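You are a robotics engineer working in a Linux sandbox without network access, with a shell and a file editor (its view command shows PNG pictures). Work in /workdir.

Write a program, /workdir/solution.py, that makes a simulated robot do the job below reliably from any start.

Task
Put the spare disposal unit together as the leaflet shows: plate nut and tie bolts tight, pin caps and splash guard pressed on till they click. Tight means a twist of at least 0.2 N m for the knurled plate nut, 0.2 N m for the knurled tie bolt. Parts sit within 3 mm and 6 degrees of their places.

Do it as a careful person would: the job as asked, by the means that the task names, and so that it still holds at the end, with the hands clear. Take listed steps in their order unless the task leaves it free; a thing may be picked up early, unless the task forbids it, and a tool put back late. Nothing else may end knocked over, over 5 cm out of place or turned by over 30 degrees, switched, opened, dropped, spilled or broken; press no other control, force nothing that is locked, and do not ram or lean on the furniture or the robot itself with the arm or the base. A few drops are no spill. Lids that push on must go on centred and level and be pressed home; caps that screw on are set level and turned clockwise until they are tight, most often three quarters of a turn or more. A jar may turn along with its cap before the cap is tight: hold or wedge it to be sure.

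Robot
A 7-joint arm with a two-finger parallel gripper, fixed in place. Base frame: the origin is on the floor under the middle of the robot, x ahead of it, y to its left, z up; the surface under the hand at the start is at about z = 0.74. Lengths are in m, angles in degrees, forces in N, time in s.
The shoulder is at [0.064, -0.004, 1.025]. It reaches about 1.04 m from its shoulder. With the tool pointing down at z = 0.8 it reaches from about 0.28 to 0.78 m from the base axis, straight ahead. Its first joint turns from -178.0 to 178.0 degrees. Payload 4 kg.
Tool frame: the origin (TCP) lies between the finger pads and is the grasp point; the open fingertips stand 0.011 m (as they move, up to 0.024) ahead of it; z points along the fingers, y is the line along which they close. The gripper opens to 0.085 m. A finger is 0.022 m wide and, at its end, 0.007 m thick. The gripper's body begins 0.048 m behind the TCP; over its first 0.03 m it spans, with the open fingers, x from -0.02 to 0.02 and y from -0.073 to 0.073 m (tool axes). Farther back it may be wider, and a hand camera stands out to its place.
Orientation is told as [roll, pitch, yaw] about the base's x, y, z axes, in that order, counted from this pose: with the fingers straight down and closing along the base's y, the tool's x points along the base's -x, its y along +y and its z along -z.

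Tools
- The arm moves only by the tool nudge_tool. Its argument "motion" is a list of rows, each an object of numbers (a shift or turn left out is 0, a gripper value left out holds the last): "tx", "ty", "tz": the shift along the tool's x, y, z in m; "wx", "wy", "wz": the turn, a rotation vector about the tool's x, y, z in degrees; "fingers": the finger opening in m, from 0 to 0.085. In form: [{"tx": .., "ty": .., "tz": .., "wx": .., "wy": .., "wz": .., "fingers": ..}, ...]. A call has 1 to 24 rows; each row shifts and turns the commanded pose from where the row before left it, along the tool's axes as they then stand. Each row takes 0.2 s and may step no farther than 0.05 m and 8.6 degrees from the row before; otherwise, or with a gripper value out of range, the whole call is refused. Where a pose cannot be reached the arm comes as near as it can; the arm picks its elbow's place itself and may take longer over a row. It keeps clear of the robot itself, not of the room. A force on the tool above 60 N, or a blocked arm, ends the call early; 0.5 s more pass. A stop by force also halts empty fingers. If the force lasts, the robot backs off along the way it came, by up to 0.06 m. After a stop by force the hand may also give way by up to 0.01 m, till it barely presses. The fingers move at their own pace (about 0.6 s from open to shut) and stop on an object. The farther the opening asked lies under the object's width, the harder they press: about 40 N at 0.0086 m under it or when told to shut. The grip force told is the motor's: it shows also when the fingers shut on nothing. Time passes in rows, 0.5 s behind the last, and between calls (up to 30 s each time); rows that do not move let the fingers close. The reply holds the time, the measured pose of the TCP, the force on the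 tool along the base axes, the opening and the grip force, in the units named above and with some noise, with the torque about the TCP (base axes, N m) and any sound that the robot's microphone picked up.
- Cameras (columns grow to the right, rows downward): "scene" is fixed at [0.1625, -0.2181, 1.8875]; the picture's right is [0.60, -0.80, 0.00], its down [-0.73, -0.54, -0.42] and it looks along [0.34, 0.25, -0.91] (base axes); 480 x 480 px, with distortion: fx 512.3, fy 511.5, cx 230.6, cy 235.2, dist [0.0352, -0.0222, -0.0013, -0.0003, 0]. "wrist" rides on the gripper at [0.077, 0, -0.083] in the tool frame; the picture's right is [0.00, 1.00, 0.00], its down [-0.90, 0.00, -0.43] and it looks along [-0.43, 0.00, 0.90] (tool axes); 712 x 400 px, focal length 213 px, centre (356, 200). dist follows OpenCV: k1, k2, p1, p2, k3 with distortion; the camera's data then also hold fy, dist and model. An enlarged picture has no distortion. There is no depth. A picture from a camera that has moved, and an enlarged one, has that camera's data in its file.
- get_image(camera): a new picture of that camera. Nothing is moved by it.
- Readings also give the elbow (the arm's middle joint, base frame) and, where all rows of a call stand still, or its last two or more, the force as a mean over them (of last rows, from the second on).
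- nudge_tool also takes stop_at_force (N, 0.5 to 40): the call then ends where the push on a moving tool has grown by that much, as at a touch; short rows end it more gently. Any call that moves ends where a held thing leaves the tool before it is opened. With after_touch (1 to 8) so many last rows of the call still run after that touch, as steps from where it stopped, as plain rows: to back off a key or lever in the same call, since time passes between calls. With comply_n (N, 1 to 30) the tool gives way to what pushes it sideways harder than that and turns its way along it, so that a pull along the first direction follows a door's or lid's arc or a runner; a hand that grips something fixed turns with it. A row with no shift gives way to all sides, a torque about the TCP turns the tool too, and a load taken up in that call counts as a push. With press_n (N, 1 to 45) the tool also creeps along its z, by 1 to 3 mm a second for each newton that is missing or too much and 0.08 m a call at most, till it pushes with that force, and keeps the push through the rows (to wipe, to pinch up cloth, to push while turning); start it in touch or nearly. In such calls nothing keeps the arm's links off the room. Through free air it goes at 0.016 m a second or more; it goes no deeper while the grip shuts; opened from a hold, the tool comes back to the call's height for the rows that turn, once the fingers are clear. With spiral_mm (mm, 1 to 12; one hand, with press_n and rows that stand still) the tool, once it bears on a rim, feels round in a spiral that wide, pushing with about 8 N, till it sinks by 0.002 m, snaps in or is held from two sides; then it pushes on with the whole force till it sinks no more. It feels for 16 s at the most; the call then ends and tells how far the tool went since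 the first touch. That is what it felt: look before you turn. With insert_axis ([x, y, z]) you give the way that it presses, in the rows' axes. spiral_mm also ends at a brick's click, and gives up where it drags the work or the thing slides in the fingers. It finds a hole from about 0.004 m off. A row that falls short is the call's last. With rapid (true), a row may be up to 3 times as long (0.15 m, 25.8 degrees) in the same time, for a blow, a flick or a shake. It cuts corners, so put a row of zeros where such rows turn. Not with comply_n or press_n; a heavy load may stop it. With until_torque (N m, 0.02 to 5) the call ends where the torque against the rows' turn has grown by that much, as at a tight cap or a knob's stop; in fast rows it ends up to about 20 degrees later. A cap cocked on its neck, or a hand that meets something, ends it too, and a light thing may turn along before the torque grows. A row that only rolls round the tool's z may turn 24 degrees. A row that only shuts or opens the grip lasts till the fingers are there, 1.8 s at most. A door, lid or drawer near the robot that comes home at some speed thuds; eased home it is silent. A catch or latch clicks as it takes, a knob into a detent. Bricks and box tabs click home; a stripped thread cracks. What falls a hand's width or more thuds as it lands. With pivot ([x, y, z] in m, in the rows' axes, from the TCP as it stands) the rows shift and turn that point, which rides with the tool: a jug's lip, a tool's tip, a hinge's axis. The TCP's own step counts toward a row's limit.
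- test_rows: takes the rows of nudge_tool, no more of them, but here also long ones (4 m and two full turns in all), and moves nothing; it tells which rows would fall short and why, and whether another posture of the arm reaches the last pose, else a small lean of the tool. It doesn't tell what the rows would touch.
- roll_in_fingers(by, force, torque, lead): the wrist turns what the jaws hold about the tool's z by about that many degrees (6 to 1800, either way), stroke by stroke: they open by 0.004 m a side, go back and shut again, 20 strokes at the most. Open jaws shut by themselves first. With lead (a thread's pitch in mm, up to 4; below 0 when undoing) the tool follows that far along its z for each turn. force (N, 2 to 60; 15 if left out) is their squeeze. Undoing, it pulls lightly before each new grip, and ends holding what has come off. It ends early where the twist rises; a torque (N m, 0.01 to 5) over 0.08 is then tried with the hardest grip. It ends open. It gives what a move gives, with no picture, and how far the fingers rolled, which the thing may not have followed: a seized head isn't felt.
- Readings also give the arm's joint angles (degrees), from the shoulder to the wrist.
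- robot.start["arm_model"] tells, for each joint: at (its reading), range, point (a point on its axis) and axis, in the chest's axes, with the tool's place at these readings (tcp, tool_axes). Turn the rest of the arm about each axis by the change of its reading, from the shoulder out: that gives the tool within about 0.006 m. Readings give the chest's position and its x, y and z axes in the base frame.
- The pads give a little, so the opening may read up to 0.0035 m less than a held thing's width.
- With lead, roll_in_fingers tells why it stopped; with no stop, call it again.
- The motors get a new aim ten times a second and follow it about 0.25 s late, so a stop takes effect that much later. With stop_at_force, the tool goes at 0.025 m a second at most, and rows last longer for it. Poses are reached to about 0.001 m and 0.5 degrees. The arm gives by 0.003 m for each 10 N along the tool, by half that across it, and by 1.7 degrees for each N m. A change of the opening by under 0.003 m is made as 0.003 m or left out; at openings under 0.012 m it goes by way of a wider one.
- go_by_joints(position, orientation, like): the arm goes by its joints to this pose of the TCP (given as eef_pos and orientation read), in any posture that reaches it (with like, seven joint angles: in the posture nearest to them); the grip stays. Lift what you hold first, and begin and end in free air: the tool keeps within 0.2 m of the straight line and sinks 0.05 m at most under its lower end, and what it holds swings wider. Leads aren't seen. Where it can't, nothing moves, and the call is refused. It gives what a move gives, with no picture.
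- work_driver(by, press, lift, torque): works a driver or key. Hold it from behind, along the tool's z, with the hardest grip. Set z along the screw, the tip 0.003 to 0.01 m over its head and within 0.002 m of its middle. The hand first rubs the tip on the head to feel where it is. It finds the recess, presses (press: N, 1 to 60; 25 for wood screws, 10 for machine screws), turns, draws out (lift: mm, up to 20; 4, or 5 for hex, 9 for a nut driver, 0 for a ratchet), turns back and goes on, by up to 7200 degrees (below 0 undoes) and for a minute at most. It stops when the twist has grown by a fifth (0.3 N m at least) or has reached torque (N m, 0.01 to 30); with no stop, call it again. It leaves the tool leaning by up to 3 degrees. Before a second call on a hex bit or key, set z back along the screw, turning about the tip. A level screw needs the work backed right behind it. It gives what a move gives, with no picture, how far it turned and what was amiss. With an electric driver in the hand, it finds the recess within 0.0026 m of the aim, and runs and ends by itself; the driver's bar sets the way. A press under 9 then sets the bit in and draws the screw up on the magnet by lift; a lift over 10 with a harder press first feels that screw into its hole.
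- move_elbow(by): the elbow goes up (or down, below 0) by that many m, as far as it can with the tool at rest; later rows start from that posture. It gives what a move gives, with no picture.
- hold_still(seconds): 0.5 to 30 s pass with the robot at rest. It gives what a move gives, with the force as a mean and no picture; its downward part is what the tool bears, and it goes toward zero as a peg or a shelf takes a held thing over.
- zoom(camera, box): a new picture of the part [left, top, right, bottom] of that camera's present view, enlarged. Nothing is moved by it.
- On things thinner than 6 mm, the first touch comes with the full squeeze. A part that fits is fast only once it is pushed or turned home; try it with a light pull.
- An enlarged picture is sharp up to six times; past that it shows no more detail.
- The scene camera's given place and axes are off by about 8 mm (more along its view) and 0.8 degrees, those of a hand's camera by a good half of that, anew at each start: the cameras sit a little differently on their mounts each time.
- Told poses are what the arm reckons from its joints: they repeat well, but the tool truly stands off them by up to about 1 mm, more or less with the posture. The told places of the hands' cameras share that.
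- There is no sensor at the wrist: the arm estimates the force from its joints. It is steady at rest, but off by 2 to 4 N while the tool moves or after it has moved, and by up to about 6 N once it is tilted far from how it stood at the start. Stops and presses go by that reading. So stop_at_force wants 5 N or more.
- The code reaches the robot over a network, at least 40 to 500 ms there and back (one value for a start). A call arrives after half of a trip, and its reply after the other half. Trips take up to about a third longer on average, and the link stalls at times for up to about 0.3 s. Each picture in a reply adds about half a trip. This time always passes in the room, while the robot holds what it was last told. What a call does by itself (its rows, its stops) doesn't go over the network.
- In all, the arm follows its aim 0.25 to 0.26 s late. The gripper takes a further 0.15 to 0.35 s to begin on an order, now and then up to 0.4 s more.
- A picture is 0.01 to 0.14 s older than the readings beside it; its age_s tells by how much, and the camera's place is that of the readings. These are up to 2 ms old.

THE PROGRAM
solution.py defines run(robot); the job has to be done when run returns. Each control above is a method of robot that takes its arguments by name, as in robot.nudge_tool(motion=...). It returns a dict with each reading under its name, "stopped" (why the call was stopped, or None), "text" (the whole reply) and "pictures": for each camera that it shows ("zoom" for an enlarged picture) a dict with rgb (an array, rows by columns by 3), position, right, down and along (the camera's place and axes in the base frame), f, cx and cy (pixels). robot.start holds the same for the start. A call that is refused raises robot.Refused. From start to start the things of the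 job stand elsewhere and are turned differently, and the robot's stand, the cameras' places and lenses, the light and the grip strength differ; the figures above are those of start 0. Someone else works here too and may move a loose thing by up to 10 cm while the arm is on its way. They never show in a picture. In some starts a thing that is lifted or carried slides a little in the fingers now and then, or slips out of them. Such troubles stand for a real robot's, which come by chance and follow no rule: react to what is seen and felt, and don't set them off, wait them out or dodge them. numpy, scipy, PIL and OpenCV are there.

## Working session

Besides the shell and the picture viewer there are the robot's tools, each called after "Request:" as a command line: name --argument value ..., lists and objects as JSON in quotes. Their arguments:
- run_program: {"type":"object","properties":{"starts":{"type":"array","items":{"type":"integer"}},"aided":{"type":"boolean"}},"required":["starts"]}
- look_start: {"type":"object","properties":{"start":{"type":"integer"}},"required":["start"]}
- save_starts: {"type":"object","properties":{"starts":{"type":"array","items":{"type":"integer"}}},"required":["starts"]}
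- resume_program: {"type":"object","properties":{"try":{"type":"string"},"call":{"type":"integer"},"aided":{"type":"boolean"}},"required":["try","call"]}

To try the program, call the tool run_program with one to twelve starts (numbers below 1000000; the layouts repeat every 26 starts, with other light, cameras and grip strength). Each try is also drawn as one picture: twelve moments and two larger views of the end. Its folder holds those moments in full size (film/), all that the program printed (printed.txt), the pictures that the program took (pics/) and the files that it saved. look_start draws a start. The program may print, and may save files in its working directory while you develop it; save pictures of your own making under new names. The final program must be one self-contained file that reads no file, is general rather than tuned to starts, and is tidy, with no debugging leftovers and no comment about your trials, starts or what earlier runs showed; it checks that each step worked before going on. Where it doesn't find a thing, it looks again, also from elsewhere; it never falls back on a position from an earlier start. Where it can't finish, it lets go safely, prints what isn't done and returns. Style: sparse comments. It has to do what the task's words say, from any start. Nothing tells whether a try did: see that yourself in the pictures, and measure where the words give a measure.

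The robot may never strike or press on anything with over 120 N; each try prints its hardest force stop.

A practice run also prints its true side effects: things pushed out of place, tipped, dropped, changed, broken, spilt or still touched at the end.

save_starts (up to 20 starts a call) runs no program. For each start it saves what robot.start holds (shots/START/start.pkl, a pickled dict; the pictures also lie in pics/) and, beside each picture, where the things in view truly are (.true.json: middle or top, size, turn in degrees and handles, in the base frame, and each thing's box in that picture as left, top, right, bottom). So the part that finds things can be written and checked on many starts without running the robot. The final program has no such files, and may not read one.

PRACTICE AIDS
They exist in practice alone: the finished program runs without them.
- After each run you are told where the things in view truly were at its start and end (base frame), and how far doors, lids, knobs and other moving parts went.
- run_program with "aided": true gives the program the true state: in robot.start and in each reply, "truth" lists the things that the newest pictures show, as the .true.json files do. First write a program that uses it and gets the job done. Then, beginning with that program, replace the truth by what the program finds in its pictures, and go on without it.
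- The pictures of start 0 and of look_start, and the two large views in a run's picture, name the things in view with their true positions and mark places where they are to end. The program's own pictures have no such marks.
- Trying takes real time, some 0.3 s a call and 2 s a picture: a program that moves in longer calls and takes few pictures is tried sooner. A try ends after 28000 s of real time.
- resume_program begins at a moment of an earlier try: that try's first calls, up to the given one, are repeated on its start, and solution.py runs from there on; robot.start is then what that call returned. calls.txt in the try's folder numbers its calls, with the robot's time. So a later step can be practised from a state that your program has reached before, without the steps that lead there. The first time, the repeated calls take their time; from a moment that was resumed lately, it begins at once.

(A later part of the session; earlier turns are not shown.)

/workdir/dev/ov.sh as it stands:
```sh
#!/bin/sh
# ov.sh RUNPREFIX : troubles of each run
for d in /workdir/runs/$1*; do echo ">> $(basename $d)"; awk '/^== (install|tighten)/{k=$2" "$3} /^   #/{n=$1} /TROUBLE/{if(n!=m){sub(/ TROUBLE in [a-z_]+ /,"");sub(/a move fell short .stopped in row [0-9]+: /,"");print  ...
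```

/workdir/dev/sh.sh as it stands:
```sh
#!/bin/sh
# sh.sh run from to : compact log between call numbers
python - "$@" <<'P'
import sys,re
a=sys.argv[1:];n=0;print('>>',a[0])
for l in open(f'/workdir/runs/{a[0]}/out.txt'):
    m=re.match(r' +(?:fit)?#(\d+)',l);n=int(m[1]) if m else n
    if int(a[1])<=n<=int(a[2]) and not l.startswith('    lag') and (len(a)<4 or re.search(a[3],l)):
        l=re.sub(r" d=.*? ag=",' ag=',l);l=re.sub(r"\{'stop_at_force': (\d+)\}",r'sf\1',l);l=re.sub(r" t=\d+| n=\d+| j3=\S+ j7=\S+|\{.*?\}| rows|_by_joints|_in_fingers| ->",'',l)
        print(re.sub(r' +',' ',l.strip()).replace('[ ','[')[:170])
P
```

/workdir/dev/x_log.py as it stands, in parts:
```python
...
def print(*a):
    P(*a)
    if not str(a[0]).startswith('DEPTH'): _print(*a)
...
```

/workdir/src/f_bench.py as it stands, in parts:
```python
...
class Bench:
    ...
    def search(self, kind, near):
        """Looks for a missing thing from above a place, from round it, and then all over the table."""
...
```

```bash
cd /workdir; dev/sh.sh 021_start26 413 475; dev/ov.sh 021 8
```

```text
>> 021_start26
fit#413 inspect bolt [564.86 219.73 836.55] tilt 0.3 yaw -90.0 ag=0.68 err=[0.1 0.6 0.6]
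fit#413 inspect bolt [562.94 220.85 836.47] tilt 1.8 yaw -90.0 ag=0.63 err=[-0.9 1.1 0.4]
truth [([565.0, 219.0, 880.0], 147.0), ([564.0, 81.0, 880.0], -103.0), ([445.0, 151.0, 880.0], -100.0)]
== install mount (call 413, real 1838)
plan mount [434.15 -315.52 740. ] tilt 0.0 yaw -0.0 pick lean 0 q=[-44. 42. 0. 105. -0. 34. -46.] place lean 0 q=[14. 24. 0. 92. -0. 64. -44.] 1.2s
#414 2 f=23.4 [566.8 218.4 985. ] F[1.0, -0.3, -0.1] w=23.6/0
#415 go [554.9 -91.7 986.9] F[0.0, -0.7, -1.8] w=23.6/0
#416 go [385.1 -315.3 985.6] F[2.1, 1.4, -2.4] w=23.6/0
#417 7 [385. -315.4 813.3] F[0.4, 0.3, 1.6] w=23.6/0
fit#418 confirm mount [435.2 -314.87 739.84] tilt 0.0 yaw 0.0 ag=0.89 err=[0.2 1.1 0.3]
sure 0.89
#419 2 [386.6 -315. 800. ] F[0.8, 0.9, 0.9] w=23.6/0
#420 7 sf8 [386.3 -314.8 767.8] F[0.7, -1.1, -0.1] w=23.6/0
#421 1 f=4.4 [386.3 -314.8 767.6] F[1.0, -1.6, 0.5] w=13.1/26
#422 4 [386.6 -314.6 814. ] F[0.7, -0.4, -1.1] w=5.1/0 stopped in row 4: the held thing left the tool; the commanded pose is now the measured one STOP
TROUBLE in install a move fell short (stopped in row 4: the held thing left the tool; the commanded pose is now the measured one)
== recover (call 422, real 1850)
#423 1 f=13.1 [386.6 -314.6 814. ] F[0.6, -0.4, -1.2] w=13.1/0
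#424 4 [386.9 -314.9 854. ] F[1.2, 0.1, 0.3] w=13.1/0
== install mount (call 424, real 1851)
== search mount (call 424, real 1851)
#425 2 f=85.0 [386.7 -314.7 865.4] F[0.2, -1.4, -2.3] w=85.1/0
#426 go [475. -267.8 974.7] F[-0.5, -1.0, -1.8] w=85.1/0
#427 2 [475. -267.8 974.5] F[-0.6, -1.0, -1.8] w=85.1/0
fit#429 confirm mount [427.3 -315.65 740.27] tilt 0.0 yaw -0.0 ag=0.78 err=[0.3 0.4 0.8]
sure 0.78
plan mount [427.3 -315.65 740.27] tilt 0.0 yaw -0.0 pick lean 0 q=[-42. 40. 0. 108. 0. 32. -78.] place lean 0 q=[14. 24. 0. 92. -0. 64. -44.] 1.6s
#430 2 f=23.4 [474.8 -267.4 975.3] F[1.2, 0.7, -1.9] w=23.9/0
#431 go [384.8 -290.9 864.9] F[-0.5, 0.1, 0.2] w=23.9/0
#432 3 [384.8 -291.2 813.8] F[1.2, 0.8, 0.9] w=23.9/0
fit#433 confirm mount [427.25 -315.93 739.91] tilt 0.0 yaw -0.0 ag=0.84 err=[0.2 0.1 0.4]
sure 0.84
#434 2 [384.5 -291.1 799.8] F[0.2, -1.0, -1.5] w=23.9/0
#435 7 sf8 [384.7 -291.7 767.8] F[0.5, 1.9, -0.3] w=23.9/0
#436 1 f=4.4 [384.9 -291.4 767.8] F[0.5, -0.3, 0.0] w=12.7/31
#437 4 [384.7 -291.4 813.5] F[-0.2, 0.9, -1.8] w=12.7/31
#438 5 [399.9 -230.8 813.4] F[0.7, 1.0, -1.3] w=3.6/0 stopped in row 3: the held thing left the tool; the commanded pose is now the measured one STOP
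TROUBLE in install a move fell short (stopped in row 3: the held thing left the tool; the commanded pose is now the measured one)
== recover (call 438, real 1865)
#439 1 f=11.6 [400. -231.2 813.6] F[1.6, 0.3, -1.6] w=11.6/0
#440 4 [400.4 -230.7 853.4] F[0.4, -0.3, -1.2] w=11.6/0
== install mount (call 440, real 1867)
== search mount (call 440, real 1867)
#441 2 f=85.0 [400.6 -230.8 864.7] F[0.5, 0.3, -2.9] w=85.1/0
#442 go [479. -197.2 975.5] F[0.6, 0.2, -2.0] w=85.1/0
#443 2 [478.9 -197. 975. ] F[0.5, 0.1, -2.0] w=85.1/0
fit#445 confirm mount [431.83 -298.28 739.97] tilt 0.0 yaw 0.0 ag=0.81 err=[-0.2 0.7 0.5]
sure 0.81
plan mount [431.83 -298.28 739.97] tilt 0.0 yaw 0.0 pick lean 0 q=[-43. 41. 0. 108. -0. 32. -47.] place lean 0 q=[14. 24. 0. 92. -0. 64. -44.] 1.1s
#446 2 f=23.4 [478.9 -197. 975.1] F[0.6, 0.1, -1.9] w=23.2/0
#447 go [382.9 -297.9 864.6] F[0.4, -0.5, 0.9] w=23.2/0
#448 3 [382.5 -298.4 813.4] F[-0.6, -0.1, -1.0] w=23.2/0
fit#449 confirm mount [431.83 -298.62 740.3 ] tilt 0.0 yaw 0.0 ag=0.90 err=[-0.2 0.4 0.8]
sure 0.90
#450 2 [382.7 -298.5 800.5] F[0.1, 0.4, 1.5] w=23.2/0
#451 7 sf8 [382.9 -298.4 767.9] F[2.4, 2.7, -1.2] w=23.2/0
#452 1 f=4.4 [382.7 -298.3 769.1] F[0.0, 0.9, 2.5] w=13.7/29
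#453 4 [382.7 -298.6 813.5] F[0.3, 0.0, -1.6] w=13.7/29
#454 9 [449. -81.5 813.2] F[1.6, 0.2, 0.9] w=13.7/30
#455 8 [449.6 -81.2 1004.5] F[2.5, 0.3, -2.4] w=13.7/29
#456 go [500.9 108.7 1004.3] F[1.2, 1.2, -0.4] w=13.7/30
#457 2 [500.4 108. 977.6] F[2.3, 0.4, -2.1] w=4.4/0 stopped in row 2: the held thing left the tool; the commanded pose is now the measured one STOP
TROUBLE in install a move fell short (stopped in row 2: the held thing left the tool; the commanded pose is now the measured one)
== recover (call 457, real 1886)
#458 1 f=12.4 [500.5 108.1 977.6] F[1.9, 0.3, -2.1] w=12.3/0
#459 4 [500.7 108.1 1017.5] F[0.4, -0.8, -1.9] w=12.3/0
fit#460 inspect mount [524.44 151.14 929.85] tilt 0.3 yaw 60.1 ag=0.34 err=[-6.5 3.2 0.3]
fit#460 inspect mount [524.35 151.33 909.82] tilt 7.7 yaw 60.1 ag=0.43 err=[-6.1 3. -19.7]
TROUBLE in recover it is not seen in its place
== recover (call 460, real 1891)
#461 1 f=20.3 [500.6 108. 1017.3] F[0.4, -0.8, -2.1] w=20.3/0
#462 4 [500.2 108. 1057.5] F[-0.8, 0.0, -0.5] w=20.3/0
== install mount (call 462, real 1893)
== search mount (call 462, real 1893)
#463 2 f=85.0 [500.2 108. 1057.3] F[-0.8, 0.0, -0.6] w=85.1/0
#464 go [505.7 209.5 975.4] F[2.4, 0.0, 0.0] w=85.1/0
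#465 2 [505.8 209.2 975.6] F[2.3, 0.1, 0.1] w=85.1/0
fit#467 confirm mount [529.33 149.28 929.55] tilt 26.7 yaw 0.3 ag=0.91 err=[0.2 0.6 -0.4]
sure 0.91
#468 go [620. 210.4 974.5] F[1.2, 0.8, -0.5] w=85.1/0
#469 2 [619.7 210.5 975.1] F[1.3, 0.8, -0.4] w=85.1/0
#471 go [437.5 298.6 975.5] F[1.0, 1.5, -1.4] w=85.1/0
#472 2 [437.9 298.4 975. ] F[1.0, 1.7, -1.3] w=85.1/0
#474 go [461.7 116.4 975.3] F[-0.3, 1.6, 0.9] w=85.1/0
#475 2 [462. 116.5 975. ] F[0.7, 1.6, 0.4] w=85.1/0
>> 021_start14
#137 install lug : the held thing left the tool; the commanded pose i
#334 regrasp bolt
#435 tighten bolt : it did not come tight
#451 install bolt : it is not where it was
#741 install bolt : the held thing left the tool; the commanded pose i
#865 regrasp bolt
#877 install bolt : it is not where it was
#900 regrasp bolt
>> 021_start15
#190 press cap
#229 install gasket : the held thing left the tool; the commanded pose i
#336 regrasp bolt
#355 install bolt : the hand has no room there
#462 press mount
#492 press guard
The disposal unit is put together.
END real 1977.1508026123047 cpu 124.498337533
>> 021_start16
#309 install hopper : it does not go into its place
#393 regrasp bolt
#542 press guard
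The disposal unit is put together.
END real 1983.5600554943085 cpu 122.541837365
>> 021_start17
#46 install seal : a move fell short (the held thing left the tool; t
#146 regrasp lug
#454 press mount
#492 press guard
The disposal unit is put together.
END real 2118.0239686965942 cpu 113.650298444
>> 021_start26
#115 install lug : the held thing left the tool; the commanded pose i
#422 install mount : the held thing left the tool; the commanded pose i
#459 install mount : it is not seen in its place
#549 install mount : it was not found
Stopped, as it was not found. Not done: install the mounting
END real 1977.8767788410187 cpu 134.788440265
>> 021_start28
#63 install seal : the hand has no room there
#368 install hopper : it does not go into its place
#394 regrasp bolt
#620 press guard
The disposal unit is put together.
END real 2156.1201055049896 cpu 128.68040417
>> 021_start29
#225 install gasket : it does not sit well in the fingers
#274 regrasp bolt
#344 install bolt : it had to be moved first
#355 install bolt : the held thing left the tool; the commanded pose i
#451 regrasp bolt
#470 install bolt : the hand has no room there
#477 regrasp bolt
#490 install bolt : the held thing left the tool; the commanded pose i
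>> 021_start32
#38 install seal : it is not where it was
#268 regrasp bolt
#344 install bolt : it had to be moved first
#502 press guard
The disposal unit is put together.
END real 2082.326291322708 cpu 128.617998294
>> 021_start34
#85 install nut : the fingers did not close on it
#277 regrasp bolt
#480 press guard
The disposal unit is put together.
END real 1861.748330116272 cpu 126.227987369
>> 021_start35
#137 install lug : the held thing left the tool; the commanded pose i
#198 install cap : it does not sit well in the fingers
#209 install cap : it is not where it was
#302 regrasp bolt
#520 press guard
The disposal unit is put together.
END real 2058.371252298355 cpu 129.715808416
>> 021_start64
#157 install cap : the fingers did not close on it
#333 regrasp bolt
#412 install bolt : it does not go into its place
#544 press guard
The disposal unit is put together.
END real 2161.4912765026093 cpu 132.124273225
>> 021_start71
#313 regrasp bolt
#342 install bolt : the hand has no room there
#501 press guard
The disposal unit is put together.
END real 1991.7920653820038 cpu 133.628843211
```

```bash
cd /workdir; dev/sh.sh 021_start16 240 330 'fit|TROUBLE|DEPTH|plan|==' | head -70; dev/sh.sh 021_start28 34 70 'fit|TROUBLE|DEPTH|plan|==|STOP'
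```

```text
>> 021_start16
fit#243 confirm hopper [806.7 -155.24 739.95] tilt 0.0 yaw 10.3 ag=0.83 err=[17.4 -20. -0.2]
fit#253 check_grasp hopper [575.72 51.53 881.78] tilt 0.1 yaw 30.0 ag=0.70 err=[23.3 -12.6 -0.4]
fit#253 check_grasp hopper [575.53 51.5 882.16] tilt 0.2 yaw 29.9 ag=0.69 err=[23.2 -12.5 -0. ]
fit#255 check_grasp hopper [574.54 50.55 870. ] tilt 0.4 yaw 29.7 ag=0.67 err=[22.2 -11.7 -0.2]
fit#255 check_grasp hopper [574.53 50.53 869.93] tilt 0.3 yaw 29.9 ag=0.66 err=[22.2 -11.7 -0.3]
fit#256 sight motor [575.32 50.03 740.01] tilt 0.0 yaw -89.9 ag=0.67
DEPTH hopper [0.35 -0.53 13. ]
fit#262 check_grasp hopper [574.69 49.85 870.13] tilt 0.4 yaw 29.9 ag=0.67 err=[22.3 -12. 0. ]
fit#262 check_grasp hopper [574.72 49.86 869.99] tilt 0.3 yaw 29.8 ag=0.66 err=[22.4 -12. -0.1]
fit#263 sight motor [575.32 50.32 739.93] tilt 0.0 yaw -89.9 ag=0.67
DEPTH hopper [0.08 -0.09 13.45]
fit#269 check_grasp hopper [574.96 49.16 869.14] tilt 0.3 yaw 29.8 ag=0.64 err=[22.5 -11.7 0. ]
fit#269 check_grasp hopper [574.87 49.16 869.28] tilt 0.3 yaw 29.7 ag=0.64 err=[22.4 -11.7 0.2]
fit#270 sight motor [575.25 50.14 739.93] tilt 0.0 yaw -89.9 ag=0.68
DEPTH hopper [0.44 -0.48 13.85]
fit#276 check_grasp hopper [575.59 51.13 869.2 ] tilt 0.1 yaw 29.8 ag=0.65 err=[22.1 -11.9 0.1]
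fit#276 check_grasp hopper [575.52 51.13 869.31] tilt 0.2 yaw 29.8 ag=0.63 err=[22.1 -11.9 0.2]
fit#277 sight motor [575.42 50.29 739.95] tilt 0.0 yaw -89.9 ag=0.64
DEPTH hopper [0.49 0.03 14. ]
fit#283 check_grasp hopper [575.28 48.96 869.53] tilt 0.1 yaw 30.2 ag=0.63 err=[22.8 -12. 0.4]
fit#283 check_grasp hopper [575.22 48.97 869.61] tilt 0.1 yaw 30.2 ag=0.61 err=[22.7 -12. 0.5]
fit#284 sight motor [575.25 50.24 739.93] tilt 0.0 yaw -89.9 ag=0.63
DEPTH hopper [0.54 -0.17 14.15]
fit#290 check_grasp hopper [574.61 50.69 869.51] tilt 0.2 yaw 29.8 ag=0.64 err=[22.1 -12.2 1.4]
fit#290 check_grasp hopper [574.58 50.69 869.55] tilt 0.2 yaw 29.7 ag=0.64 err=[22.1 -12.2 1.4]
fit#291 sight motor [575.42 50.15 739.92] tilt 0.0 yaw -89.9 ag=0.63
DEPTH hopper [0.56 -0.28 14.4 ]
fit#297 check_grasp hopper [576.51 49.44 869.36] tilt 0.2 yaw 30.0 ag=0.62 err=[23. -11.5 1.3]
fit#297 check_grasp hopper [576.52 49.43 869.33] tilt 0.2 yaw 29.9 ag=0.62 err=[23. -11.5 1.2]
fit#298 sight motor [575.47 50.11 739.92] tilt 0.0 yaw -89.9 ag=0.70
DEPTH hopper [0.95 -0.15 14.19]
fit#304 check_grasp hopper [576.72 50.9 869.47] tilt 0.2 yaw 29.8 ag=0.62 err=[22.2 -12. 1.4]
fit#304 check_grasp hopper [576.72 50.89 869.47] tilt 0.2 yaw 29.8 ag=0.62 err=[22.2 -12. 1.4]
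fit#305 sight motor [575.55 50.32 739.85] tilt 0.0 yaw -89.9 ag=0.64
DEPTH hopper [0.7 -0.72 14.91]
TROUBLE in install it does not go into its place
== recover (call 309, real 884)
== set_down (call 310, real 885)
== install hopper (call 316, real 893)
plan hopper [512. 269. 740.] tilt 0.0 yaw 60.0 pick lean 0 q=[30. 46. 0. 78. -0. 56. 75.] place lean 0 q=[4. 38. 0. 72. 0. 70. 71.] 0.2s
fit#320 confirm hopper [511.66 268.54 739.76] tilt 0.0 yaw 65.2 ag=0.80 err=[26.3 2.2 -0.4]
fit#328 check_grasp hopper [575.34 49.9 881.85] tilt 0.3 yaw 30.1 ag=0.83 err=[22.7 -13. -0.2]
fit#328 check_grasp hopper [575.37 49.89 881.88] tilt 0.3 yaw 30.1 ag=0.84 err=[22.7 -13. -0.2]
fit#330 check_grasp hopper [575.54 49.81 869.88] tilt 0.4 yaw 30.1 ag=0.81 err=[21.9 -13. -0.2]
fit#330 check_grasp hopper [575.56 49.8 869.9 ] tilt 0.4 yaw 30.1 ag=0.82 err=[21.9 -13. -0.1]
>> 021_start28
== install seal (call 35, real 366)
plan seal [499.32 370.33 740. ] tilt 0.0 yaw -0.0 pick lean 0 q=[40. 53. 0. 78. 0. 50. -40.] place lean 0 q=[14. 54. 0. 57. -0. 69. -44.] 0.9s
fit#40 confirm seal [499.65 370.18 740.14] tilt 0.0 yaw -0.0 ag=0.85 err=[-0.4 0.2 0.4]
fit#49 check_grasp seal [675.09 151.06 876.17] tilt 0.7 yaw -30.1 ag=0.84 err=[-0.9 1. -0.5]
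fit#49 check_grasp seal [675.01 151.1 876.06] tilt 0.9 yaw -30.1 ag=0.84 err=[-0.9 1.1 -0.6]
fit#51 check_grasp seal [675.13 151.25 868.02] tilt 0.3 yaw -30.0 ag=0.85 err=[-0.9 1.2 -0.7]
fit#51 check_grasp seal [675.13 151.25 868.02] tilt 0.3 yaw -30.0 ag=0.85 err=[-0.9 1.2 -0.7]
fit#52 sight motor [675.07 150.98 740.16] tilt 0.0 yaw -90.2 ag=0.87
DEPTH seal [1.51 -0.35 32.62]
fit#57 check_grasp seal [674.11 152.5 868.62] tilt 1.7 yaw -30.1 ag=0.50 err=[0.2 1.4 -1.1]
fit#57 check_grasp seal [673.37 152.46 869.96] tilt 12.0 yaw -30.1 ag=0.84 err=[0.2 1.2 0.2]
fit#58 sight motor [674.95 150.86 740.13] tilt 0.0 yaw -90.2 ag=0.88
#60 6 sf8 [672.5 151.9 882.5] F[-1.4, -0.5, 2.1] w=27.5/7 stopped in row 6 (force) STOP
DEPTH seal [0.12 -0.44 2.26]
TROUBLE in install the hand has no room there
== recover (call 63, real 403)
== set_down (call 64, real 404)
== install seal (call 70, real 412)
plan seal [559. 164. 740.] tilt 0.0 yaw -60.0 pick lean 8 q=[23. 47. 0. 94. 12. 37. 103.] place lean 8 q=[18. 52. 0. 61. 9. 65. 99.] 0.9s
```

```bash
cd /workdir; dev/sh.sh 021_start15 330 385 'fit|TROUBLE|DEPTH|plan|==|STOP'; dev/sh.sh 021_start71 310 365 'fit|TROUBLE|DEPTH|plan|==|STOP'
```

```text
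>> 021_start15
fit#331 check_grasp bolt [614.66 118.24 851.66] tilt 0.5 yaw -44.9 ag=0.92 err=[0.8 -1.4 -0.3]
fit#331 check_grasp bolt [614.66 118.24 851.66] tilt 0.5 yaw -44.9 ag=0.92 err=[0.8 -1.5 -0.3]
fit#332 sight motor [574.49 49.2 740.51] tilt 0.0 yaw -90.0 ag=0.82
DEPTH bolt [0.6 0.37 0.81]
fit#337 inspect bolt [614.7 118.41 841.76] tilt 0.0 yaw -44.8 ag=0.87 err=[-0.3 -0.6 -0.2]
fit#337 inspect bolt [623.49 104.05 839.67] tilt 16.3 yaw -44.2 ag=0.51 err=[2.2 -4.3 -4.1]
== install bolt (call 337, real 960)
plan bolt None 0.2s
== regrasp bolt (call 337, real 960)
fit#343 confirm block [429.94 -150.42 739.64] tilt 0.0 yaw 89.9 ag=0.93
plan bolt [354.85 10.53 742.57] tilt 82.6 yaw -47.6 pick lean 27 q=[-9. 47. 0. 100. -5. 59. 139.] place lean 60 q=[-68. 52. 0. 130. -84. 60. 3.] 0.1s
fit#347 confirm bolt [355.36 10.63 742.61] tilt 82.6 yaw -47.7 ag=0.76 err=[-0.3 -0.6 0.3]
fit#356 check_grasp bolt [429.17 -151.34 947.59] tilt 1.0 yaw 43.5 ag=0.70 err=[0.5 -0.6 0.6]
fit#356 check_grasp bolt [419.88 -157.13 950.48] tilt 12.4 yaw 43.9 ag=0.81 err=[-1.3 -1.8 2.5]
TROUBLE in regrasp the hand has no room there
TROUBLE in install the hand has no room there
== recover (call 356, real 986)
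== set_down (call 357, real 988)
== install bolt (call 363, real 995)
plan bolt [639.99 -185.41 742.59] tilt 82.6 yaw 150.0 pick lean 27 q=[-2. 44. 0. 108. 61. 26. -79.] place lean 60 q=[-29. 44. 0. 96. -50. 83. -35.] 0.0s
fit#367 confirm bolt [641.7 -187.6 742.69] tilt 82.6 yaw 150.4 ag=0.85 err=[-0.2 -1. 0.3]
fit#377 check_grasp bolt [495.03 48.16 947.95] tilt 0.4 yaw 75.0 ag=0.90 err=[0.8 -0.6 -0.1]
fit#377 check_grasp bolt [495.03 48.19 947.94] tilt 0.3 yaw 75.0 ag=0.90 err=[0.8 -0.9 -0.1]
fit#379 check_grasp bolt [494.6 49.99 910.07] tilt 0.6 yaw 75.0 ag=0.84 err=[0.6 0.6 0.1]
fit#379 check_grasp bolt [494.6 49.98 910.08] tilt 0.5 yaw 75.0 ag=0.84 err=[0.6 0.6 0.1]
fit#380 sight hopper [575.54 49.39 850.97] tilt 0.0 yaw 29.9 ag=0.59 err=[23.1 -13.7 -0.2]
DEPTH bolt [-0.13 -0.29 -1.16]
fit#384 check_grasp bolt [495.28 48.38 852.84] tilt 0.5 yaw 75.0 ag=0.92 err=[0.3 -0.2 -0.2]
fit#384 check_grasp bolt [495.29 48.39 852.84] tilt 0.4 yaw 75.0 ag=0.91 err=[0.3 -0.3 -0.2]
>> 021_start71
DEPTH bolt [-0.1 -0.27 1.49]
fit#314 inspect bolt [465.58 280.97 840.93] tilt 0.7 yaw 60.5 ag=0.76 err=[0.3 -0.5 -1.1]
fit#314 inspect bolt [473.01 293.79 847.02] tilt 16.1 yaw 60.5 ag=0.55 err=[2. 2.2 3.3]
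== install bolt (call 314, real 913)
plan bolt None 0.1s
== regrasp bolt (call 314, real 913)
fit#320 confirm block [280.4 150.3 740.29] tilt 0.0 yaw 90.2 ag=0.92
plan bolt [332.76 104.76 742.56] tilt 82.6 yaw 61.1 pick lean 27 q=[28. 47. 0. 99. 2. 60. -143.] place lean 60 q=[-7. 54. 0. 109. -33. 73. -10.] 0.0s
fit#325 confirm bolt [332.73 105.01 742.65] tilt 82.6 yaw 61.2 ag=0.76 err=[0.8 -0.8 0.3]
fit#334 check_grasp bolt [280.71 150.58 949.24] tilt 0.5 yaw 118.7 ag=0.66 err=[0.7 -0.8 -0.8]
fit#334 check_grasp bolt [288.26 141.97 952.98] tilt 14.6 yaw 119.6 ag=0.62 err=[0.5 -1.2 1.6]
fit#337 check_grasp bolt [280.61 149.77 785.82] tilt 0.4 yaw 118.7 ag=0.59 err=[0.7 -0.9 -0.2]
fit#337 check_grasp bolt [294.61 134.87 787.08] tilt 16.2 yaw 119.6 ag=0.71 err=[6.4 -7. -0.7]
fit#338 sight block [280.43 149.38 739.54] tilt 0.0 yaw 90.2 ag=0.89
#340 17 sf8 [293.8 136.5 834.5] F[-0.9, -0.6, -1.7] w=5.6/38 stopped in row 6 (force) STOP
#341 13 sf13 [293.9 136.3 834.4] F[-3.3, -1.9, -1.1] w=5.6/38 stopped in row 4 (force) STOP
DEPTH bolt [0.49 -0.2 25.64]
TROUBLE in regrasp the hand has no room there
TROUBLE in install the hand has no room there
== recover (call 342, real 952)
== set_down (call 343, real 954)
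#347 12 sf8 [447.5 125.4 771.6] F[-0.1, -0.2, -0.2] w=5.6/38 stopped in row 12 (force) STOP
== install bolt (call 350, real 963)
plan bolt [503.82 120. 742.59] tilt 82.6 yaw 180.0 pick lean 27 q=[39. 37. 0. 133. 91. 25. -123.] place lean 60 q=[75. 53. 0. 75. 58. 82. 50.] 0.1s
fit#354 confirm bolt [500.43 118.1 742.6 ] tilt 82.6 yaw -174.0 ag=0.45 err=[-1. 3.5 0.3]
fit#363 check_grasp bolt [468.86 416.91 948.52] tilt 3.0 yaw -44.8 ag=0.81 err=[-0.1 0.2 0.5]
fit#363 check_grasp bolt [468.9 416.86 948.5 ] tilt 2.0 yaw -44.7 ag=0.82 err=[0.6 -0.2 0.5]
fit#365 check_grasp bolt [464.16 419.79 910.62] tilt 0.8 yaw -44.7 ag=0.80 err=[-0.4 0.4 -0.4]
fit#365 check_grasp bolt [464.15 419.76 910.63] tilt 1.3 yaw -44.7 ag=0.81 err=[-0. 0.2 -0.4]
```

```bash
cd /workdir; cat dev/sheet.py; dev/sh.sh 021_start16 195 243 'fit|TROUBLE|DEPTH|plan|==|STOP|truth'; dev/sh.sh 021_start16 330 345 'fit|TROUBLE|DEPTH|plan|==|STOP|truth'; dev/sh.sh 021_start28 280 395 'TROUBLE|DEPTH|plan|==|truth|inspect|confirm'; cd dev; python sheet.py 021_start16 255 256 330 331 021_start15 356 021_start71 337
```

```text
from lib import *
ims=[];scale=float(os.environ.get('S',.7))
for a in sys.argv[1:]:
    if '_' in a: r=a;continue
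    fs=sorted(glob.glob(f'/workdir/runs/{r}/f{int(a):03d}_*.jpg')) or glob.glob(f'/workdir/runs/{r}/pics/{int(a):03d}_*.png')
    ims.append(cv2.imread(fs[0])[...,::-1])
sheet(ims,3,scale=scale)
>> 021_start16
truth [([575.0, 19.0, 853.0], -159.0), ([576.0, 81.0, 853.0], -30.0)]
== install ring (call 196, real 726)
plan ring [480.15 411.08 740. ] tilt 0.0 yaw -5.3 pick lean 0 q=[45. 47. 0. 86. -0. 47. 85.] place lean 0 q=[6. 33. 0. 97. 0. 50. 84.] 2.7s
fit#200 confirm ring [480.3 411.13 740.15] tilt 0.0 yaw -5.2 ag=0.90 err=[0.3 0.1 0.9]
fit#209 check_grasp ring [574.49 50.66 880.94] tilt 0.5 yaw -44.6 ag=0.91 err=[-0.3 -0.4 0.7]
fit#209 check_grasp ring [574.53 50.63 880.9 ] tilt 0.5 yaw -44.5 ag=0.91 err=[-0.3 -0.4 0.7]
fit#211 check_grasp ring [575.37 50.14 850.32] tilt 0.2 yaw -45.0 ag=0.90 err=[0.4 0.2 1.1]
fit#211 check_grasp ring [575.37 50.15 850.33] tilt 0.2 yaw -45.0 ag=0.90 err=[0.4 0.2 1.1]
fit#212 sight motor [575.54 50.35 740.1 ] tilt 0.0 yaw -89.9 ag=0.81
DEPTH ring [-0.01 0.28 0.34]
fit#217 inspect ring [576.07 50.18 825.09] tilt 0.0 yaw -45.1 ag=0.85 err=[0.1 0.2 0.9]
fit#217 inspect ring [574.88 49.52 827.42] tilt 3.4 yaw -44.8 ag=0.55 err=[-0.4 0.3 3.2]
truth [([576.0, 50.0, 842.0], 120.0)]
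== install gasket (call 217, real 754)
plan gasket [662.98 300.63 752. ] tilt 0.0 yaw 0.0 pick lean 8 q=[27. 55. 0. 70. -8. 50. 53.] place lean 8 q=[5. 29. 0. 101. -9. 46. 61.] 5.5s
fit#221 confirm gasket [663.51 300.63 752.32] tilt 0.0 yaw -0.0 ag=0.95 err=[0.5 -0.4 0.2]
fit#230 check_grasp gasket [575.33 50.37 881.4 ] tilt 0.5 yaw -15.0 ag=0.86 err=[0.3 0.4 0.2]
fit#230 check_grasp gasket [575.3 50.37 881.35] tilt 0.5 yaw -14.9 ag=0.87 err=[0.3 0.4 0.2]
fit#232 check_grasp gasket [574.92 49.72 866.38] tilt 0.3 yaw -15.0 ag=0.86 err=[-0.1 -0.3 0.2]
fit#232 check_grasp gasket [574.95 49.71 866.28] tilt 0.4 yaw -15.0 ag=0.85 err=[-0.1 -0.3 0.1]
fit#233 sight motor [575.04 50.04 740.11] tilt 0.0 yaw -89.9 ag=0.90
DEPTH gasket [-0.33 -0.38 -0.25]
fit#238 inspect gasket [575.41 50.22 844.99] tilt 0.3 yaw -14.9 ag=0.76 err=[0.4 -0.8 -0.2]
fit#238 inspect gasket [575.36 50.18 847.44] tilt 2.9 yaw -15.0 ag=0.76 err=[0.5 -0.8 2.3]
truth [([575.0, 51.0, 848.0], -112.0)]
== install hopper (call 238, real 784)
plan hopper [805.81 -154.73 740. ] tilt 0.0 yaw 10.3 pick lean 8 q=[-13. 69. 0. 29. -7. 78. 54.] place lean 8 q=[4. 26. 0. 93. -8. 56. 60.] 0.1s
fit#243 confirm hopper [806.7 -155.24 739.95] tilt 0.0 yaw 10.3 ag=0.83 err=[17.4 -20. -0.2]
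>> 021_start16
fit#330 check_grasp hopper [575.54 49.81 869.88] tilt 0.4 yaw 30.1 ag=0.81 err=[21.9 -13. -0.2]
fit#330 check_grasp hopper [575.56 49.8 869.9 ] tilt 0.4 yaw 30.1 ag=0.82 err=[21.9 -13. -0.1]
fit#331 sight motor [574.92 50.07 739.98] tilt 0.0 yaw -89.9 ag=0.74
DEPTH hopper [0.34 0.03 0.19]
fit#336 inspect hopper [575.38 50.09 850.72] tilt 0.2 yaw 30.2 ag=0.86 err=[22.8 -12.9 -0.4]
truth [([560.0, 50.0, 894.0], -90.0)]
== install bolt (call 336, real 915)
plan bolt [646.49 -226.63 742.57] tilt 82.6 yaw 140.9 pick lean 33 q=[-10. 44. 0. 117. 123. 18. -150.] place lean 50 q=[-28. 46. 0. 80. -50. 76. -54.] 0.2s
fit#341 confirm bolt [645.8 -227.68 742.61] tilt 82.6 yaw 140.0 ag=0.70 err=[0.4 0.4 0.3]
>> 021_start28
fit#281 confirm gasket [760.06 441.04 752.37] tilt 0.0 yaw 0.0 ag=0.95 err=[0.1 1. 0.2]
DEPTH gasket [0.61 -0.32 -0.12]
fit#299 inspect gasket [675.05 150.89 845.07] tilt 0.3 yaw -15.1 ag=0.73 err=[0.1 0.9 -0.1]
fit#299 inspect gasket [675.38 151. 846.53] tilt 3.0 yaw -15.1 ag=0.82 err=[0.5 1.1 1.4]
truth [([675.0, 150.0, 848.0], -97.0)]
== install hopper (call 299, real 845)
plan hopper [873.88 -38.56 740. ] tilt 0.0 yaw 58.3 pick lean 22 q=[-1. 67. 0. 37. 13. 58. -36.] place lean 22 q=[24. 41. 0. 70. 24. 69. -93.] 0.3s
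fit#303 confirm hopper [874.41 -37.81 739.77] tilt 0.0 yaw 58.4 ag=0.90 err=[0.2 0.3 -0.4]
DEPTH hopper [0.19 0.44 11.79]
DEPTH hopper [0.6 -0.69 12.08]
DEPTH hopper [0.31 -1.38 10.49]
DEPTH hopper [-0.24 -0.72 12.3 ]
DEPTH hopper [-0.18 -0.71 11.78]
DEPTH hopper [-1.03 0.13 11.56]
DEPTH hopper [-0.93 -1.01 10.16]
DEPTH hopper [0.61 -0.29 11.57]
TROUBLE in install it does not go into its place
== recover (call 368, real 952)
== set_down (call 369, real 953)
== install hopper (call 375, real 960)
plan hopper [589. 314. 740.] tilt 0.0 yaw 60.0 pick lean 0 q=[32. 48. 0. 75. 0. 57. -107.] place lean 0 q=[16. 44. 0. 60. -0. 76. -121.] 0.1s
fit#379 confirm hopper [589.18 313.91 739.78] tilt 0.0 yaw 59.5 ag=0.73 err=[0.1 0.3 -0.4]
DEPTH hopper [-0.19 0.04 0.11]
fit#395 inspect hopper [675.12 150.62 850.73] tilt 0.0 yaw 29.6 ag=0.85 err=[-0.5 0.6 -0.4]
truth [([683.0, 137.0, 894.0], 30.0)]
== install bolt (call 395, real 980)
plan bolt None 0.0s
== regrasp bolt (call 395, real 980)
```

View /tmp/a.png

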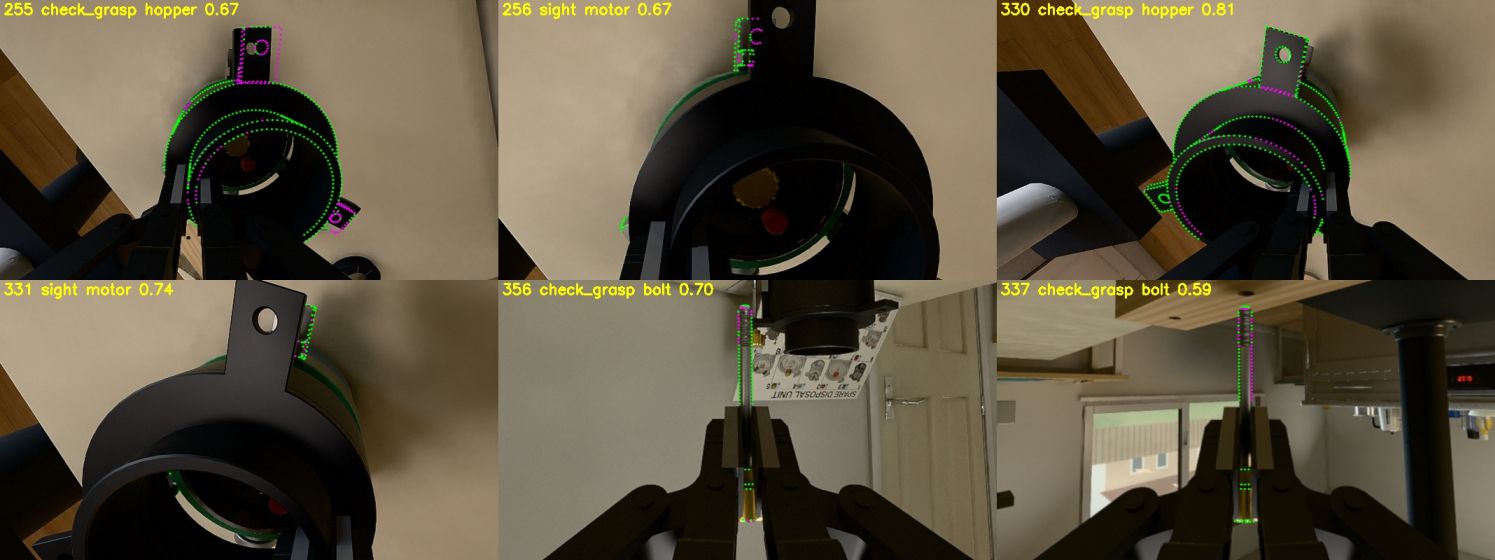

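```bash
cd /workdir/dev; python sheet.py 021_start14 407 436 446 417 427 021_start26 467; cat > /tmp/sw.py <<'EOF'
import re,glob,numpy as np
for f in sorted(glob.glob('/workdir/runs/02[01]*/out.txt')+glob.glob('/workdir/runs/01[89]*/out.txt')):
    L=[l for l in open(f) if ' fit#' in l and 'check_grasp' in l]
    for a,b in zip(L[::2],L[1::2]):
        g=lambda l,k:np.array(re.search(k+r'=\[(.*?)\]',l)[1].split(),float) if re.search(k+r'=\[(.*?)\]',l) else np.zeros(3)
        ag=lambda l:float(re.search(r'ag=(\S+)',l)[1])
        if ag(b)-ag(a)>0.03 and (abs(g(b,' r')-g(a,' r')).max()>2.5 or abs(g(b,'tool d')-g(a,'tool d')).max()>1.2):
            print(f.split('/')[-2],a.split()[0],a.split()[2],ag(a),ag(b),'*' if ag(b)-ag(a)>0.0825 else ' ',g(b,'tool d'),g(b,' r'),'err',g(a,'err'),g(b,'err'))
EOF
python /tmp/sw.py
```

```text
018_start0 fit#270 bolt 0.76 0.87 * [-0.02 -0.08  0.62] [ 0.01  2.12 -0.02] err [-0.4 -2.  -0.5] [-0.5  0.6 -0.1]
018_start0 fit#405 mount 0.54 0.86 * [ 0.21  0.23 -0.9 ] [-1.54 -0.67  0.  ] err [0.6 1.2 1.7] [-0.1  0.7 -0.8]
018_start18 fit#505 bolt 0.81 0.85   [-0.2  -0.16  0.39] [ 0.09 -0.04 -0.34] err [-0.5  1.3  0.4] [-3.6 -0.8  3. ]
020_start1 fit#148 lug 0.87 0.9   [ 0.07 -0.09 -0.75] [ 0.12 -3.39  0.1 ] err [ 0.3  1.3 -2.1] [ 0.6  5.5 -8.3]
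020_start1 fit#369 gasket 0.23 0.49 * [-0.33 -0.46  1.79] [ 0.75 -0.46  0.44] err [ 8.3 -4.4  6.4] [ 3.  -0.1  7.2]
020_start1 fit#371 gasket 0.47 0.82 * [ 0.81  0.3  -1.12] [-1.62  0.41 -0.19] err [1.3 0.6 4. ] [ 1.1  0.5 -2.7]
020_start1 fit#458 bolt 0.75 0.85 * [ 0.5  -0.   -0.64] [-0.    0.09  0.05] err [ 0.6 -0.4 -1. ] [ 0.2  0.4 -0.4]
020_start1 fit#586 guard 0.67 0.73   [-0.19  0.24  0.46] [-1.02  0.6  -0.19] err [ 0.6  0.6 -0.7] [ 0.5  0.6 -0.2]
020_start10 fit#233 gasket 0.55 0.86 * [ 0.49  0.01 -1.08] [ 2.05 -0.59  0.08] err [-0.4  0.2  3.4] [-0.2 -0.2 -2.1]
020_start10 fit#440 guard 0.74 0.8   [-0.62 -0.35  0.45] [ 0.68 -1.93 -0.38] err [-0.6  0.6  0. ] [-0.6  0.5  0.4]
020_start11 fit#120 lug 0.95 0.99   [ 1.17  0.08 -1.61] [-0.14 -1.07 -0.07] err [-0.5  0.6 -0.3] [-0.5  0.6 -0.4]
020_start13 fit#282 bolt 0.77 0.83   [ 0.23 -0.01 -0.27] [-0.03  0.15  0.1 ] err [1.  0.8 0.7] [1.9 3.6 1.4]
020_start4 fit#120 lug 0.88 0.92   [0.17 0.02 0.04] [ 0.07  1.83 -0.33] err [-0.2 -0.2 -0.8] [-0.2  0.1 -1.1]
020_start45 fit#141 lug 0.92 0.97   [ 1.15  0.07 -1.54] [ 0.1  -0.63  0.01] err [ 0.9 -0.  -0.5] [ 0.7 -0.1 -0.6]
020_start6 fit#388 bolt 0.6 0.65   [ 1.59 -0.33 -1.11] [ 0.31  0.51 -0.02] err [ 2.7  0.9 -1.2] [ 0.5  0.4 -0.9]
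020_start6 fit#395 bolt 0.56 0.64   [ 0.72 -0.16  0.03] [ 0.24  0.47 -0.01] err [ 3.7  1.2 -1.3] [-0.2  0.4 -1. ]
020_start7 fit#185 cap 0.73 0.76   [-1.01 -0.01  1.28] [ 0.08 -0.49 -0.01] err [ 0.4 -0.9  0.7] [ 0.3 -1.6  1.7]
021_start14 fit#384 bolt 0.58 0.69 * [ 0.24  0.05 -0.78] [-0.05 -0.07 -0.  ] err [ 4.5  2.3 -0.6] [ 0.2  0.3 -0.8]
021_start15 fit#455 mount 0.47 0.83 * [ 0.37  0.46 -1.08] [-1.61  0.02  0.02] err [ 0.9 -1.2  2. ] [ 0.5 -0.9 -0.8]
021_start16 fit#445 bolt 0.82 0.92 * [-0.26 -0.1   0.82] [ 0.15  1.63 -0.14] err [-1.5 -2.5 -0.9] [-0.2 -0.5 -0.3]
021_start17 fit#265 gasket 0.5 0.63 * [ 0.31 -0.12 -0.94] [ 0.98 -0.05  0.09] err [-0.5  1.4 -2.5] [-0.9  0.9 -4.3]
021_start17 fit#284 hopper 0.72 0.75   [ 0.39  0.4  -0.29] [-0.36  0.23  0.97] err [ -1.  -26.    0.9] [ -1.2 -26.    0.7]
021_start28 fit#57 seal 0.5 0.84 * [ 0.54  0.07 -0.59] [-2.27  0.25 -0.51] err [ 0.2  1.4 -1.1] [0.2 1.2 0.2]
021_start28 fit#104 seal 0.71 0.92 * [ 0.01 -0.05  0.22] [ 0.31  0.75 -0.01] err [ 0.5 -0.5 -1.7] [ 0.4 -0.3 -1.9]
021_start29 fit#269 hopper 0.57 0.82 * [-0.86  0.95  0.81] [-0.7  -0.41 -0.11] err [ 22.8 -15.    5.4] [ 21.6 -13.   -3.9]
021_start29 fit#471 bolt 0.73 0.92 * [-0.43 -0.13  1.29] [ 0.07 -0.95 -0.47] err [-0.8 -0.6 -1. ] [-2.7 -3.7  1.2]
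021_start32 fit#241 gasket 0.52 0.79 * [ 0.28  0.11 -0.99] [ 1.41 -0.89  0.13] err [-0.9  1.9  0.6] [-0.5  0.1 -1.3]
021_start32 fit#318 bolt 0.58 0.62   [ 0.72 -0.11  0.28] [ 0.11  0.68 -0.  ] err [-0.4 -0.4 -1.4] [-0.9 -0.9 -1. ]
021_start64 fit#400 bolt 0.82 0.86   [0.07 0.18 0.21] [-0.03 -0.22  0.2 ] err [2.8 8.8 3.9] [ 2.8  8.6 -3. ]
021_start71 fit#186 cap 0.7 0.74   [-0.2   0.09  0.44] [-0.54  0.17 -0.  ] err [ 0.7 -0.9 -0.7] [1.  0.3 0.8]
021_start71 fit#337 bolt 0.59 0.71 * [ 0.5   0.25 -1.74] [-0.05  1.07  0.22] err [ 0.7 -0.9 -0.2] [ 6.4 -7.  -0.7]
```

View /tmp/a.png

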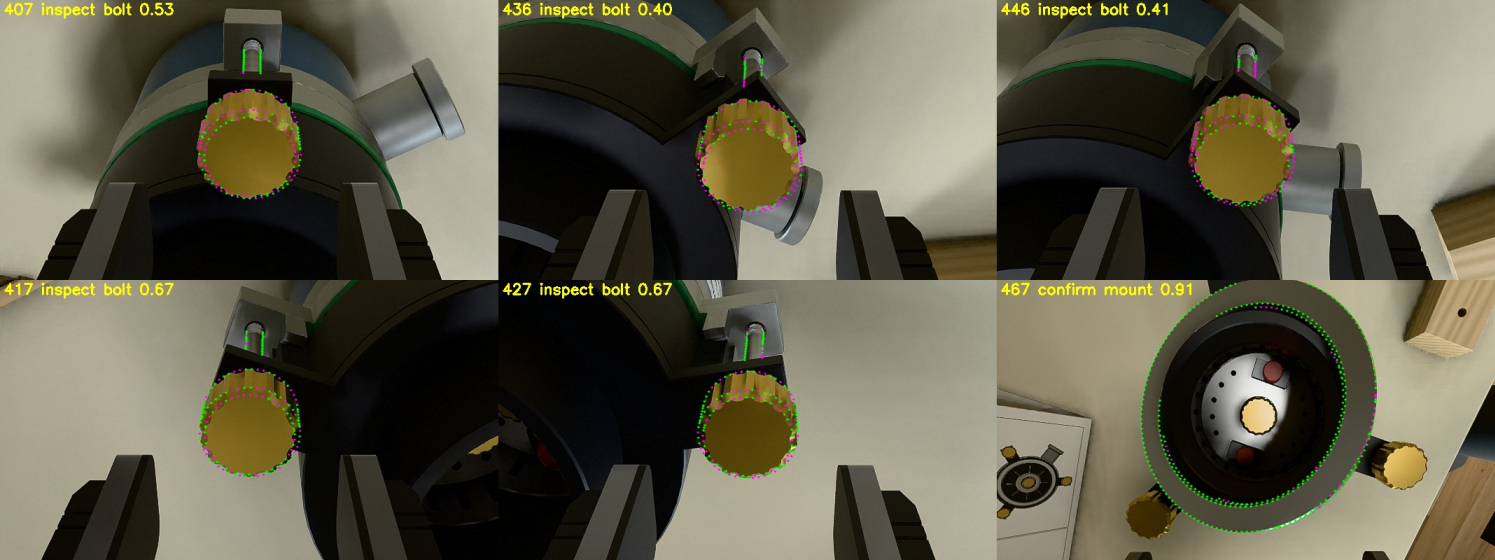

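```bash
cd /workdir/dev; cat > /tmp/sw.py <<'EOF'
import re,glob,numpy as np,collections
S=collections.defaultdict(list);D=[]
for f in sorted(glob.glob('/workdir/runs/02[01]*/out.txt')+glob.glob('/workdir/runs/01[4-9]*/out.txt')):
    L=[l for l in open(f) if ' fit#' in l and ' inspect ' in l]
    g=lambda l,k:np.array(re.search(k+r'=\[(.*?)\]',l)[1].split(),float) if re.search(k+r'=\[(.*?)\]',l) else np.zeros(3)
    ag=lambda l:float(re.search(r'ag=(\S+)',l)[1]);ti=lambda l:float(re.search(r'tilt (\S+)',l)[1])
    G=collections.defaultdict(list)
    for l in L: G[l.split()[0]].append(l)
    for n,ls in G.items():
        k=ls[0].split()[2];S[k].append(ag(ls[0]))
        if len(ls)>1 and ag(ls[1])-ag(ls[0])>0.02: print(f.split('/')[-2],n,k,ag(ls[0]),ag(ls[1]),ti(ls[0]),ti(ls[1]),g(ls[0],'err'),g(ls[1],'err'))
for k,v in S.items(): print(k,len(v),np.sort(v)[:8],np.median(v))
EOF
python /tmp/sw.py
```

```text
018_start0 fit#354 bolt 0.59 0.61 0.3 2.1 [-0.3 -0.   0.5] [ 0.1 -1.2  1.1]
018_start12 fit#388 bolt 0.59 0.62 0.2 1.9 [-0.4 -0.3 -0.5] [-1.5 -0.2  1. ]
018_start12 fit#415 bolt 0.54 0.57 0.1 1.8 [-0.8 -0.3  0.1] [-0.7 -2.   1.2]
020_start1 fit#429 bolt 0.55 0.58 0.4 6.2 [ 1.4  1.  -0. ] [1.6 1.2 2.7]
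020_start1 fit#532 bolt 0.45 0.48 0.3 2.0 [ 1.   0.6 -0.4] [ 1.6 -1.1  0.4]
020_start1 fit#541 bolt 0.46 0.5 0.0 1.8 [ 1.   1.3 -0.2] [0.1 1.7 0.5]
020_start10 fit#366 bolt 0.5 0.54 0.1 2.0 [-0.1  0.1  0.9] [ 0.5 -0.8  1.3]
020_start13 fit#409 bolt 0.58 0.6 0.1 1.7 [-0.6  0.1 -0.3] [-0.4  0.9  0.3]
020_start4 fit#439 mount 0.66 0.84 0.4 4.2 [ 0.  -0.4  1.9] [ 0.1 -0.4  2.5]
020_start44 fit#371 bolt 0.65 0.67 0.2 1.8 [0.8 0.4 1.6] [-0.1  0.9  1.6]
020_start44 fit#453 guard 0.39 0.54 0.3 4.4 [-0.3 -0.1  1.7] [0.1 0.5 2.1]
020_start5 fit#232 gasket 0.71 0.8 0.5 2.9 [-0.1  0.5 -0.1] [0.5 0.2 1.2]
020_start5 fit#412 bolt 0.57 0.64 0.2 2.0 [-0.1  1.2  0.5] [-0.2  0.6  1.5]
020_start7 fit#379 bolt 0.47 0.54 0.3 1.8 [ 0.3 -0.5  0.4] [-0.7 -2.   2.2]
020_start7 fit#459 guard 0.61 0.69 0.6 1.8 [ 0.1 -1.2  1.7] [ 0.1 -0.9  1.6]
020_start8 fit#393 bolt 0.38 0.52 0.5 5.3 [-1.5 -2.  34.7] [-0.5  0.6  0.8]
021_start14 fit#436 bolt 0.4 0.49 0.1 8.1 [ 0.4 -0.6 -0.2] [-2.6 -2.8  1. ]
021_start14 fit#446 bolt 0.41 0.46 0.1 15.8 [ 0.4 -0.6 -0.6] [-3.2 -2.5  8.8]
021_start15 fit#463 mount 0.72 0.79 0.5 3.8 [ 0.3 -0.6  0.4] [ 0.2 -0.   2.2]
021_start16 fit#472 bolt 0.54 0.61 0.1 1.9 [ 0.  -0.6 -0.5] [-0.9 -0.1  1.1]
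021_start17 fit#455 mount 0.69 0.76 0.2 4.1 [-0.2  0.4 -0.2] [-0.1  0.2  2.8]
021_start17 fit#463 mount 0.7 0.79 0.2 3.4 [-0.1 -0.2  0.4] [-0.1 -0.1  3.9]
021_start26 fit#386 bolt 0.56 0.59 0.1 1.8 [ 0.2  0.7 -0.3] [-0.9  0.9  0.5]
021_start26 fit#460 mount 0.34 0.43 0.3 7.7 [-6.5  3.2  0.3] [ -6.1   3.  -19.7]
021_start28 fit#299 gasket 0.73 0.82 0.3 3.0 [ 0.1  0.9 -0.1] [0.5 1.1 1.4]
021_start28 fit#551 bolt 0.6 0.62 0.1 2.0 [ 0.6 -0.2  1.4] [ 0.8 -0.9  0.7]
021_start32 fit#452 bolt 0.57 0.61 0.2 2.1 [-0.2  0.1 -1. ] [-0.9 -0.4  0.5]
021_start34 fit#459 mount 0.55 0.64 0.4 4.0 [-1.1 -0.4  0.8] [-0.9 -0.2  1.8]
seal 34 [0.8  0.82 0.83 0.85 0.86 0.86 0.86 0.87] 0.895
plate 33 [0.84 0.86 0.86 0.86 0.86 0.87 0.87 0.88] 0.9
nut 66 [0.3  0.42 0.64 0.66 0.66 0.67 0.67 0.67] 0.73
lug 63 [0.69 0.74 0.82 0.89 0.92 0.94 0.94 0.94] 0.98
cap 16 [0.18 0.77 0.83 0.85 0.86 0.88 0.88 0.89] 0.895
ring 29 [0.65 0.7  0.7  0.71 0.73 0.74 0.78 0.8 ] 0.83
gasket 29 [0.67 0.7  0.7  0.7  0.71 0.71 0.72 0.72] 0.76
hopper 29 [0.74 0.78 0.79 0.8  0.8  0.81 0.81 0.81] 0.85
bolt 206 [0.38 0.4  0.41 0.44 0.45 0.46 0.47 0.47] 0.65
mount 25 [0.34 0.55 0.61 0.66 0.69 0.69 0.69 0.7 ] 0.75
guard 33 [0.39 0.6  0.61 0.64 0.64 0.68 0.69 0.69] 0.75
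```

```bash
cd /workdir/dev; cat > /tmp/s2.py <<'EOF'
import cv2,sys,numpy as np
ims=[cv2.imread('/workdir/runs/'+a+'.jpg') for a in sys.argv[1:]]
M=np.vstack([np.hstack(ims[i:i+2]) for i in range(0,len(ims),2)])
cv2.imwrite('/tmp/a.png',M)
EOF
python /tmp/s2.py 021_start17/f463_mount 021_start17/f463_mountb 020_start4/f439_mount 020_start4/f439_mountb 021_start28/f299_gasket 021_start28/f299_gasketb; grep -h "inspect nut" ../runs/0{18,19,20,21}*/out.txt | awk '{print}' | grep -E "ag=0.(3|4)" | cut -c1-220; grep -l -E "inspect nut.*ag=0.(3|4)" ../runs/0{14,15,16,17,18,19,20,21}*/out.txt
```

```text
../runs/016_start12/out.txt
```

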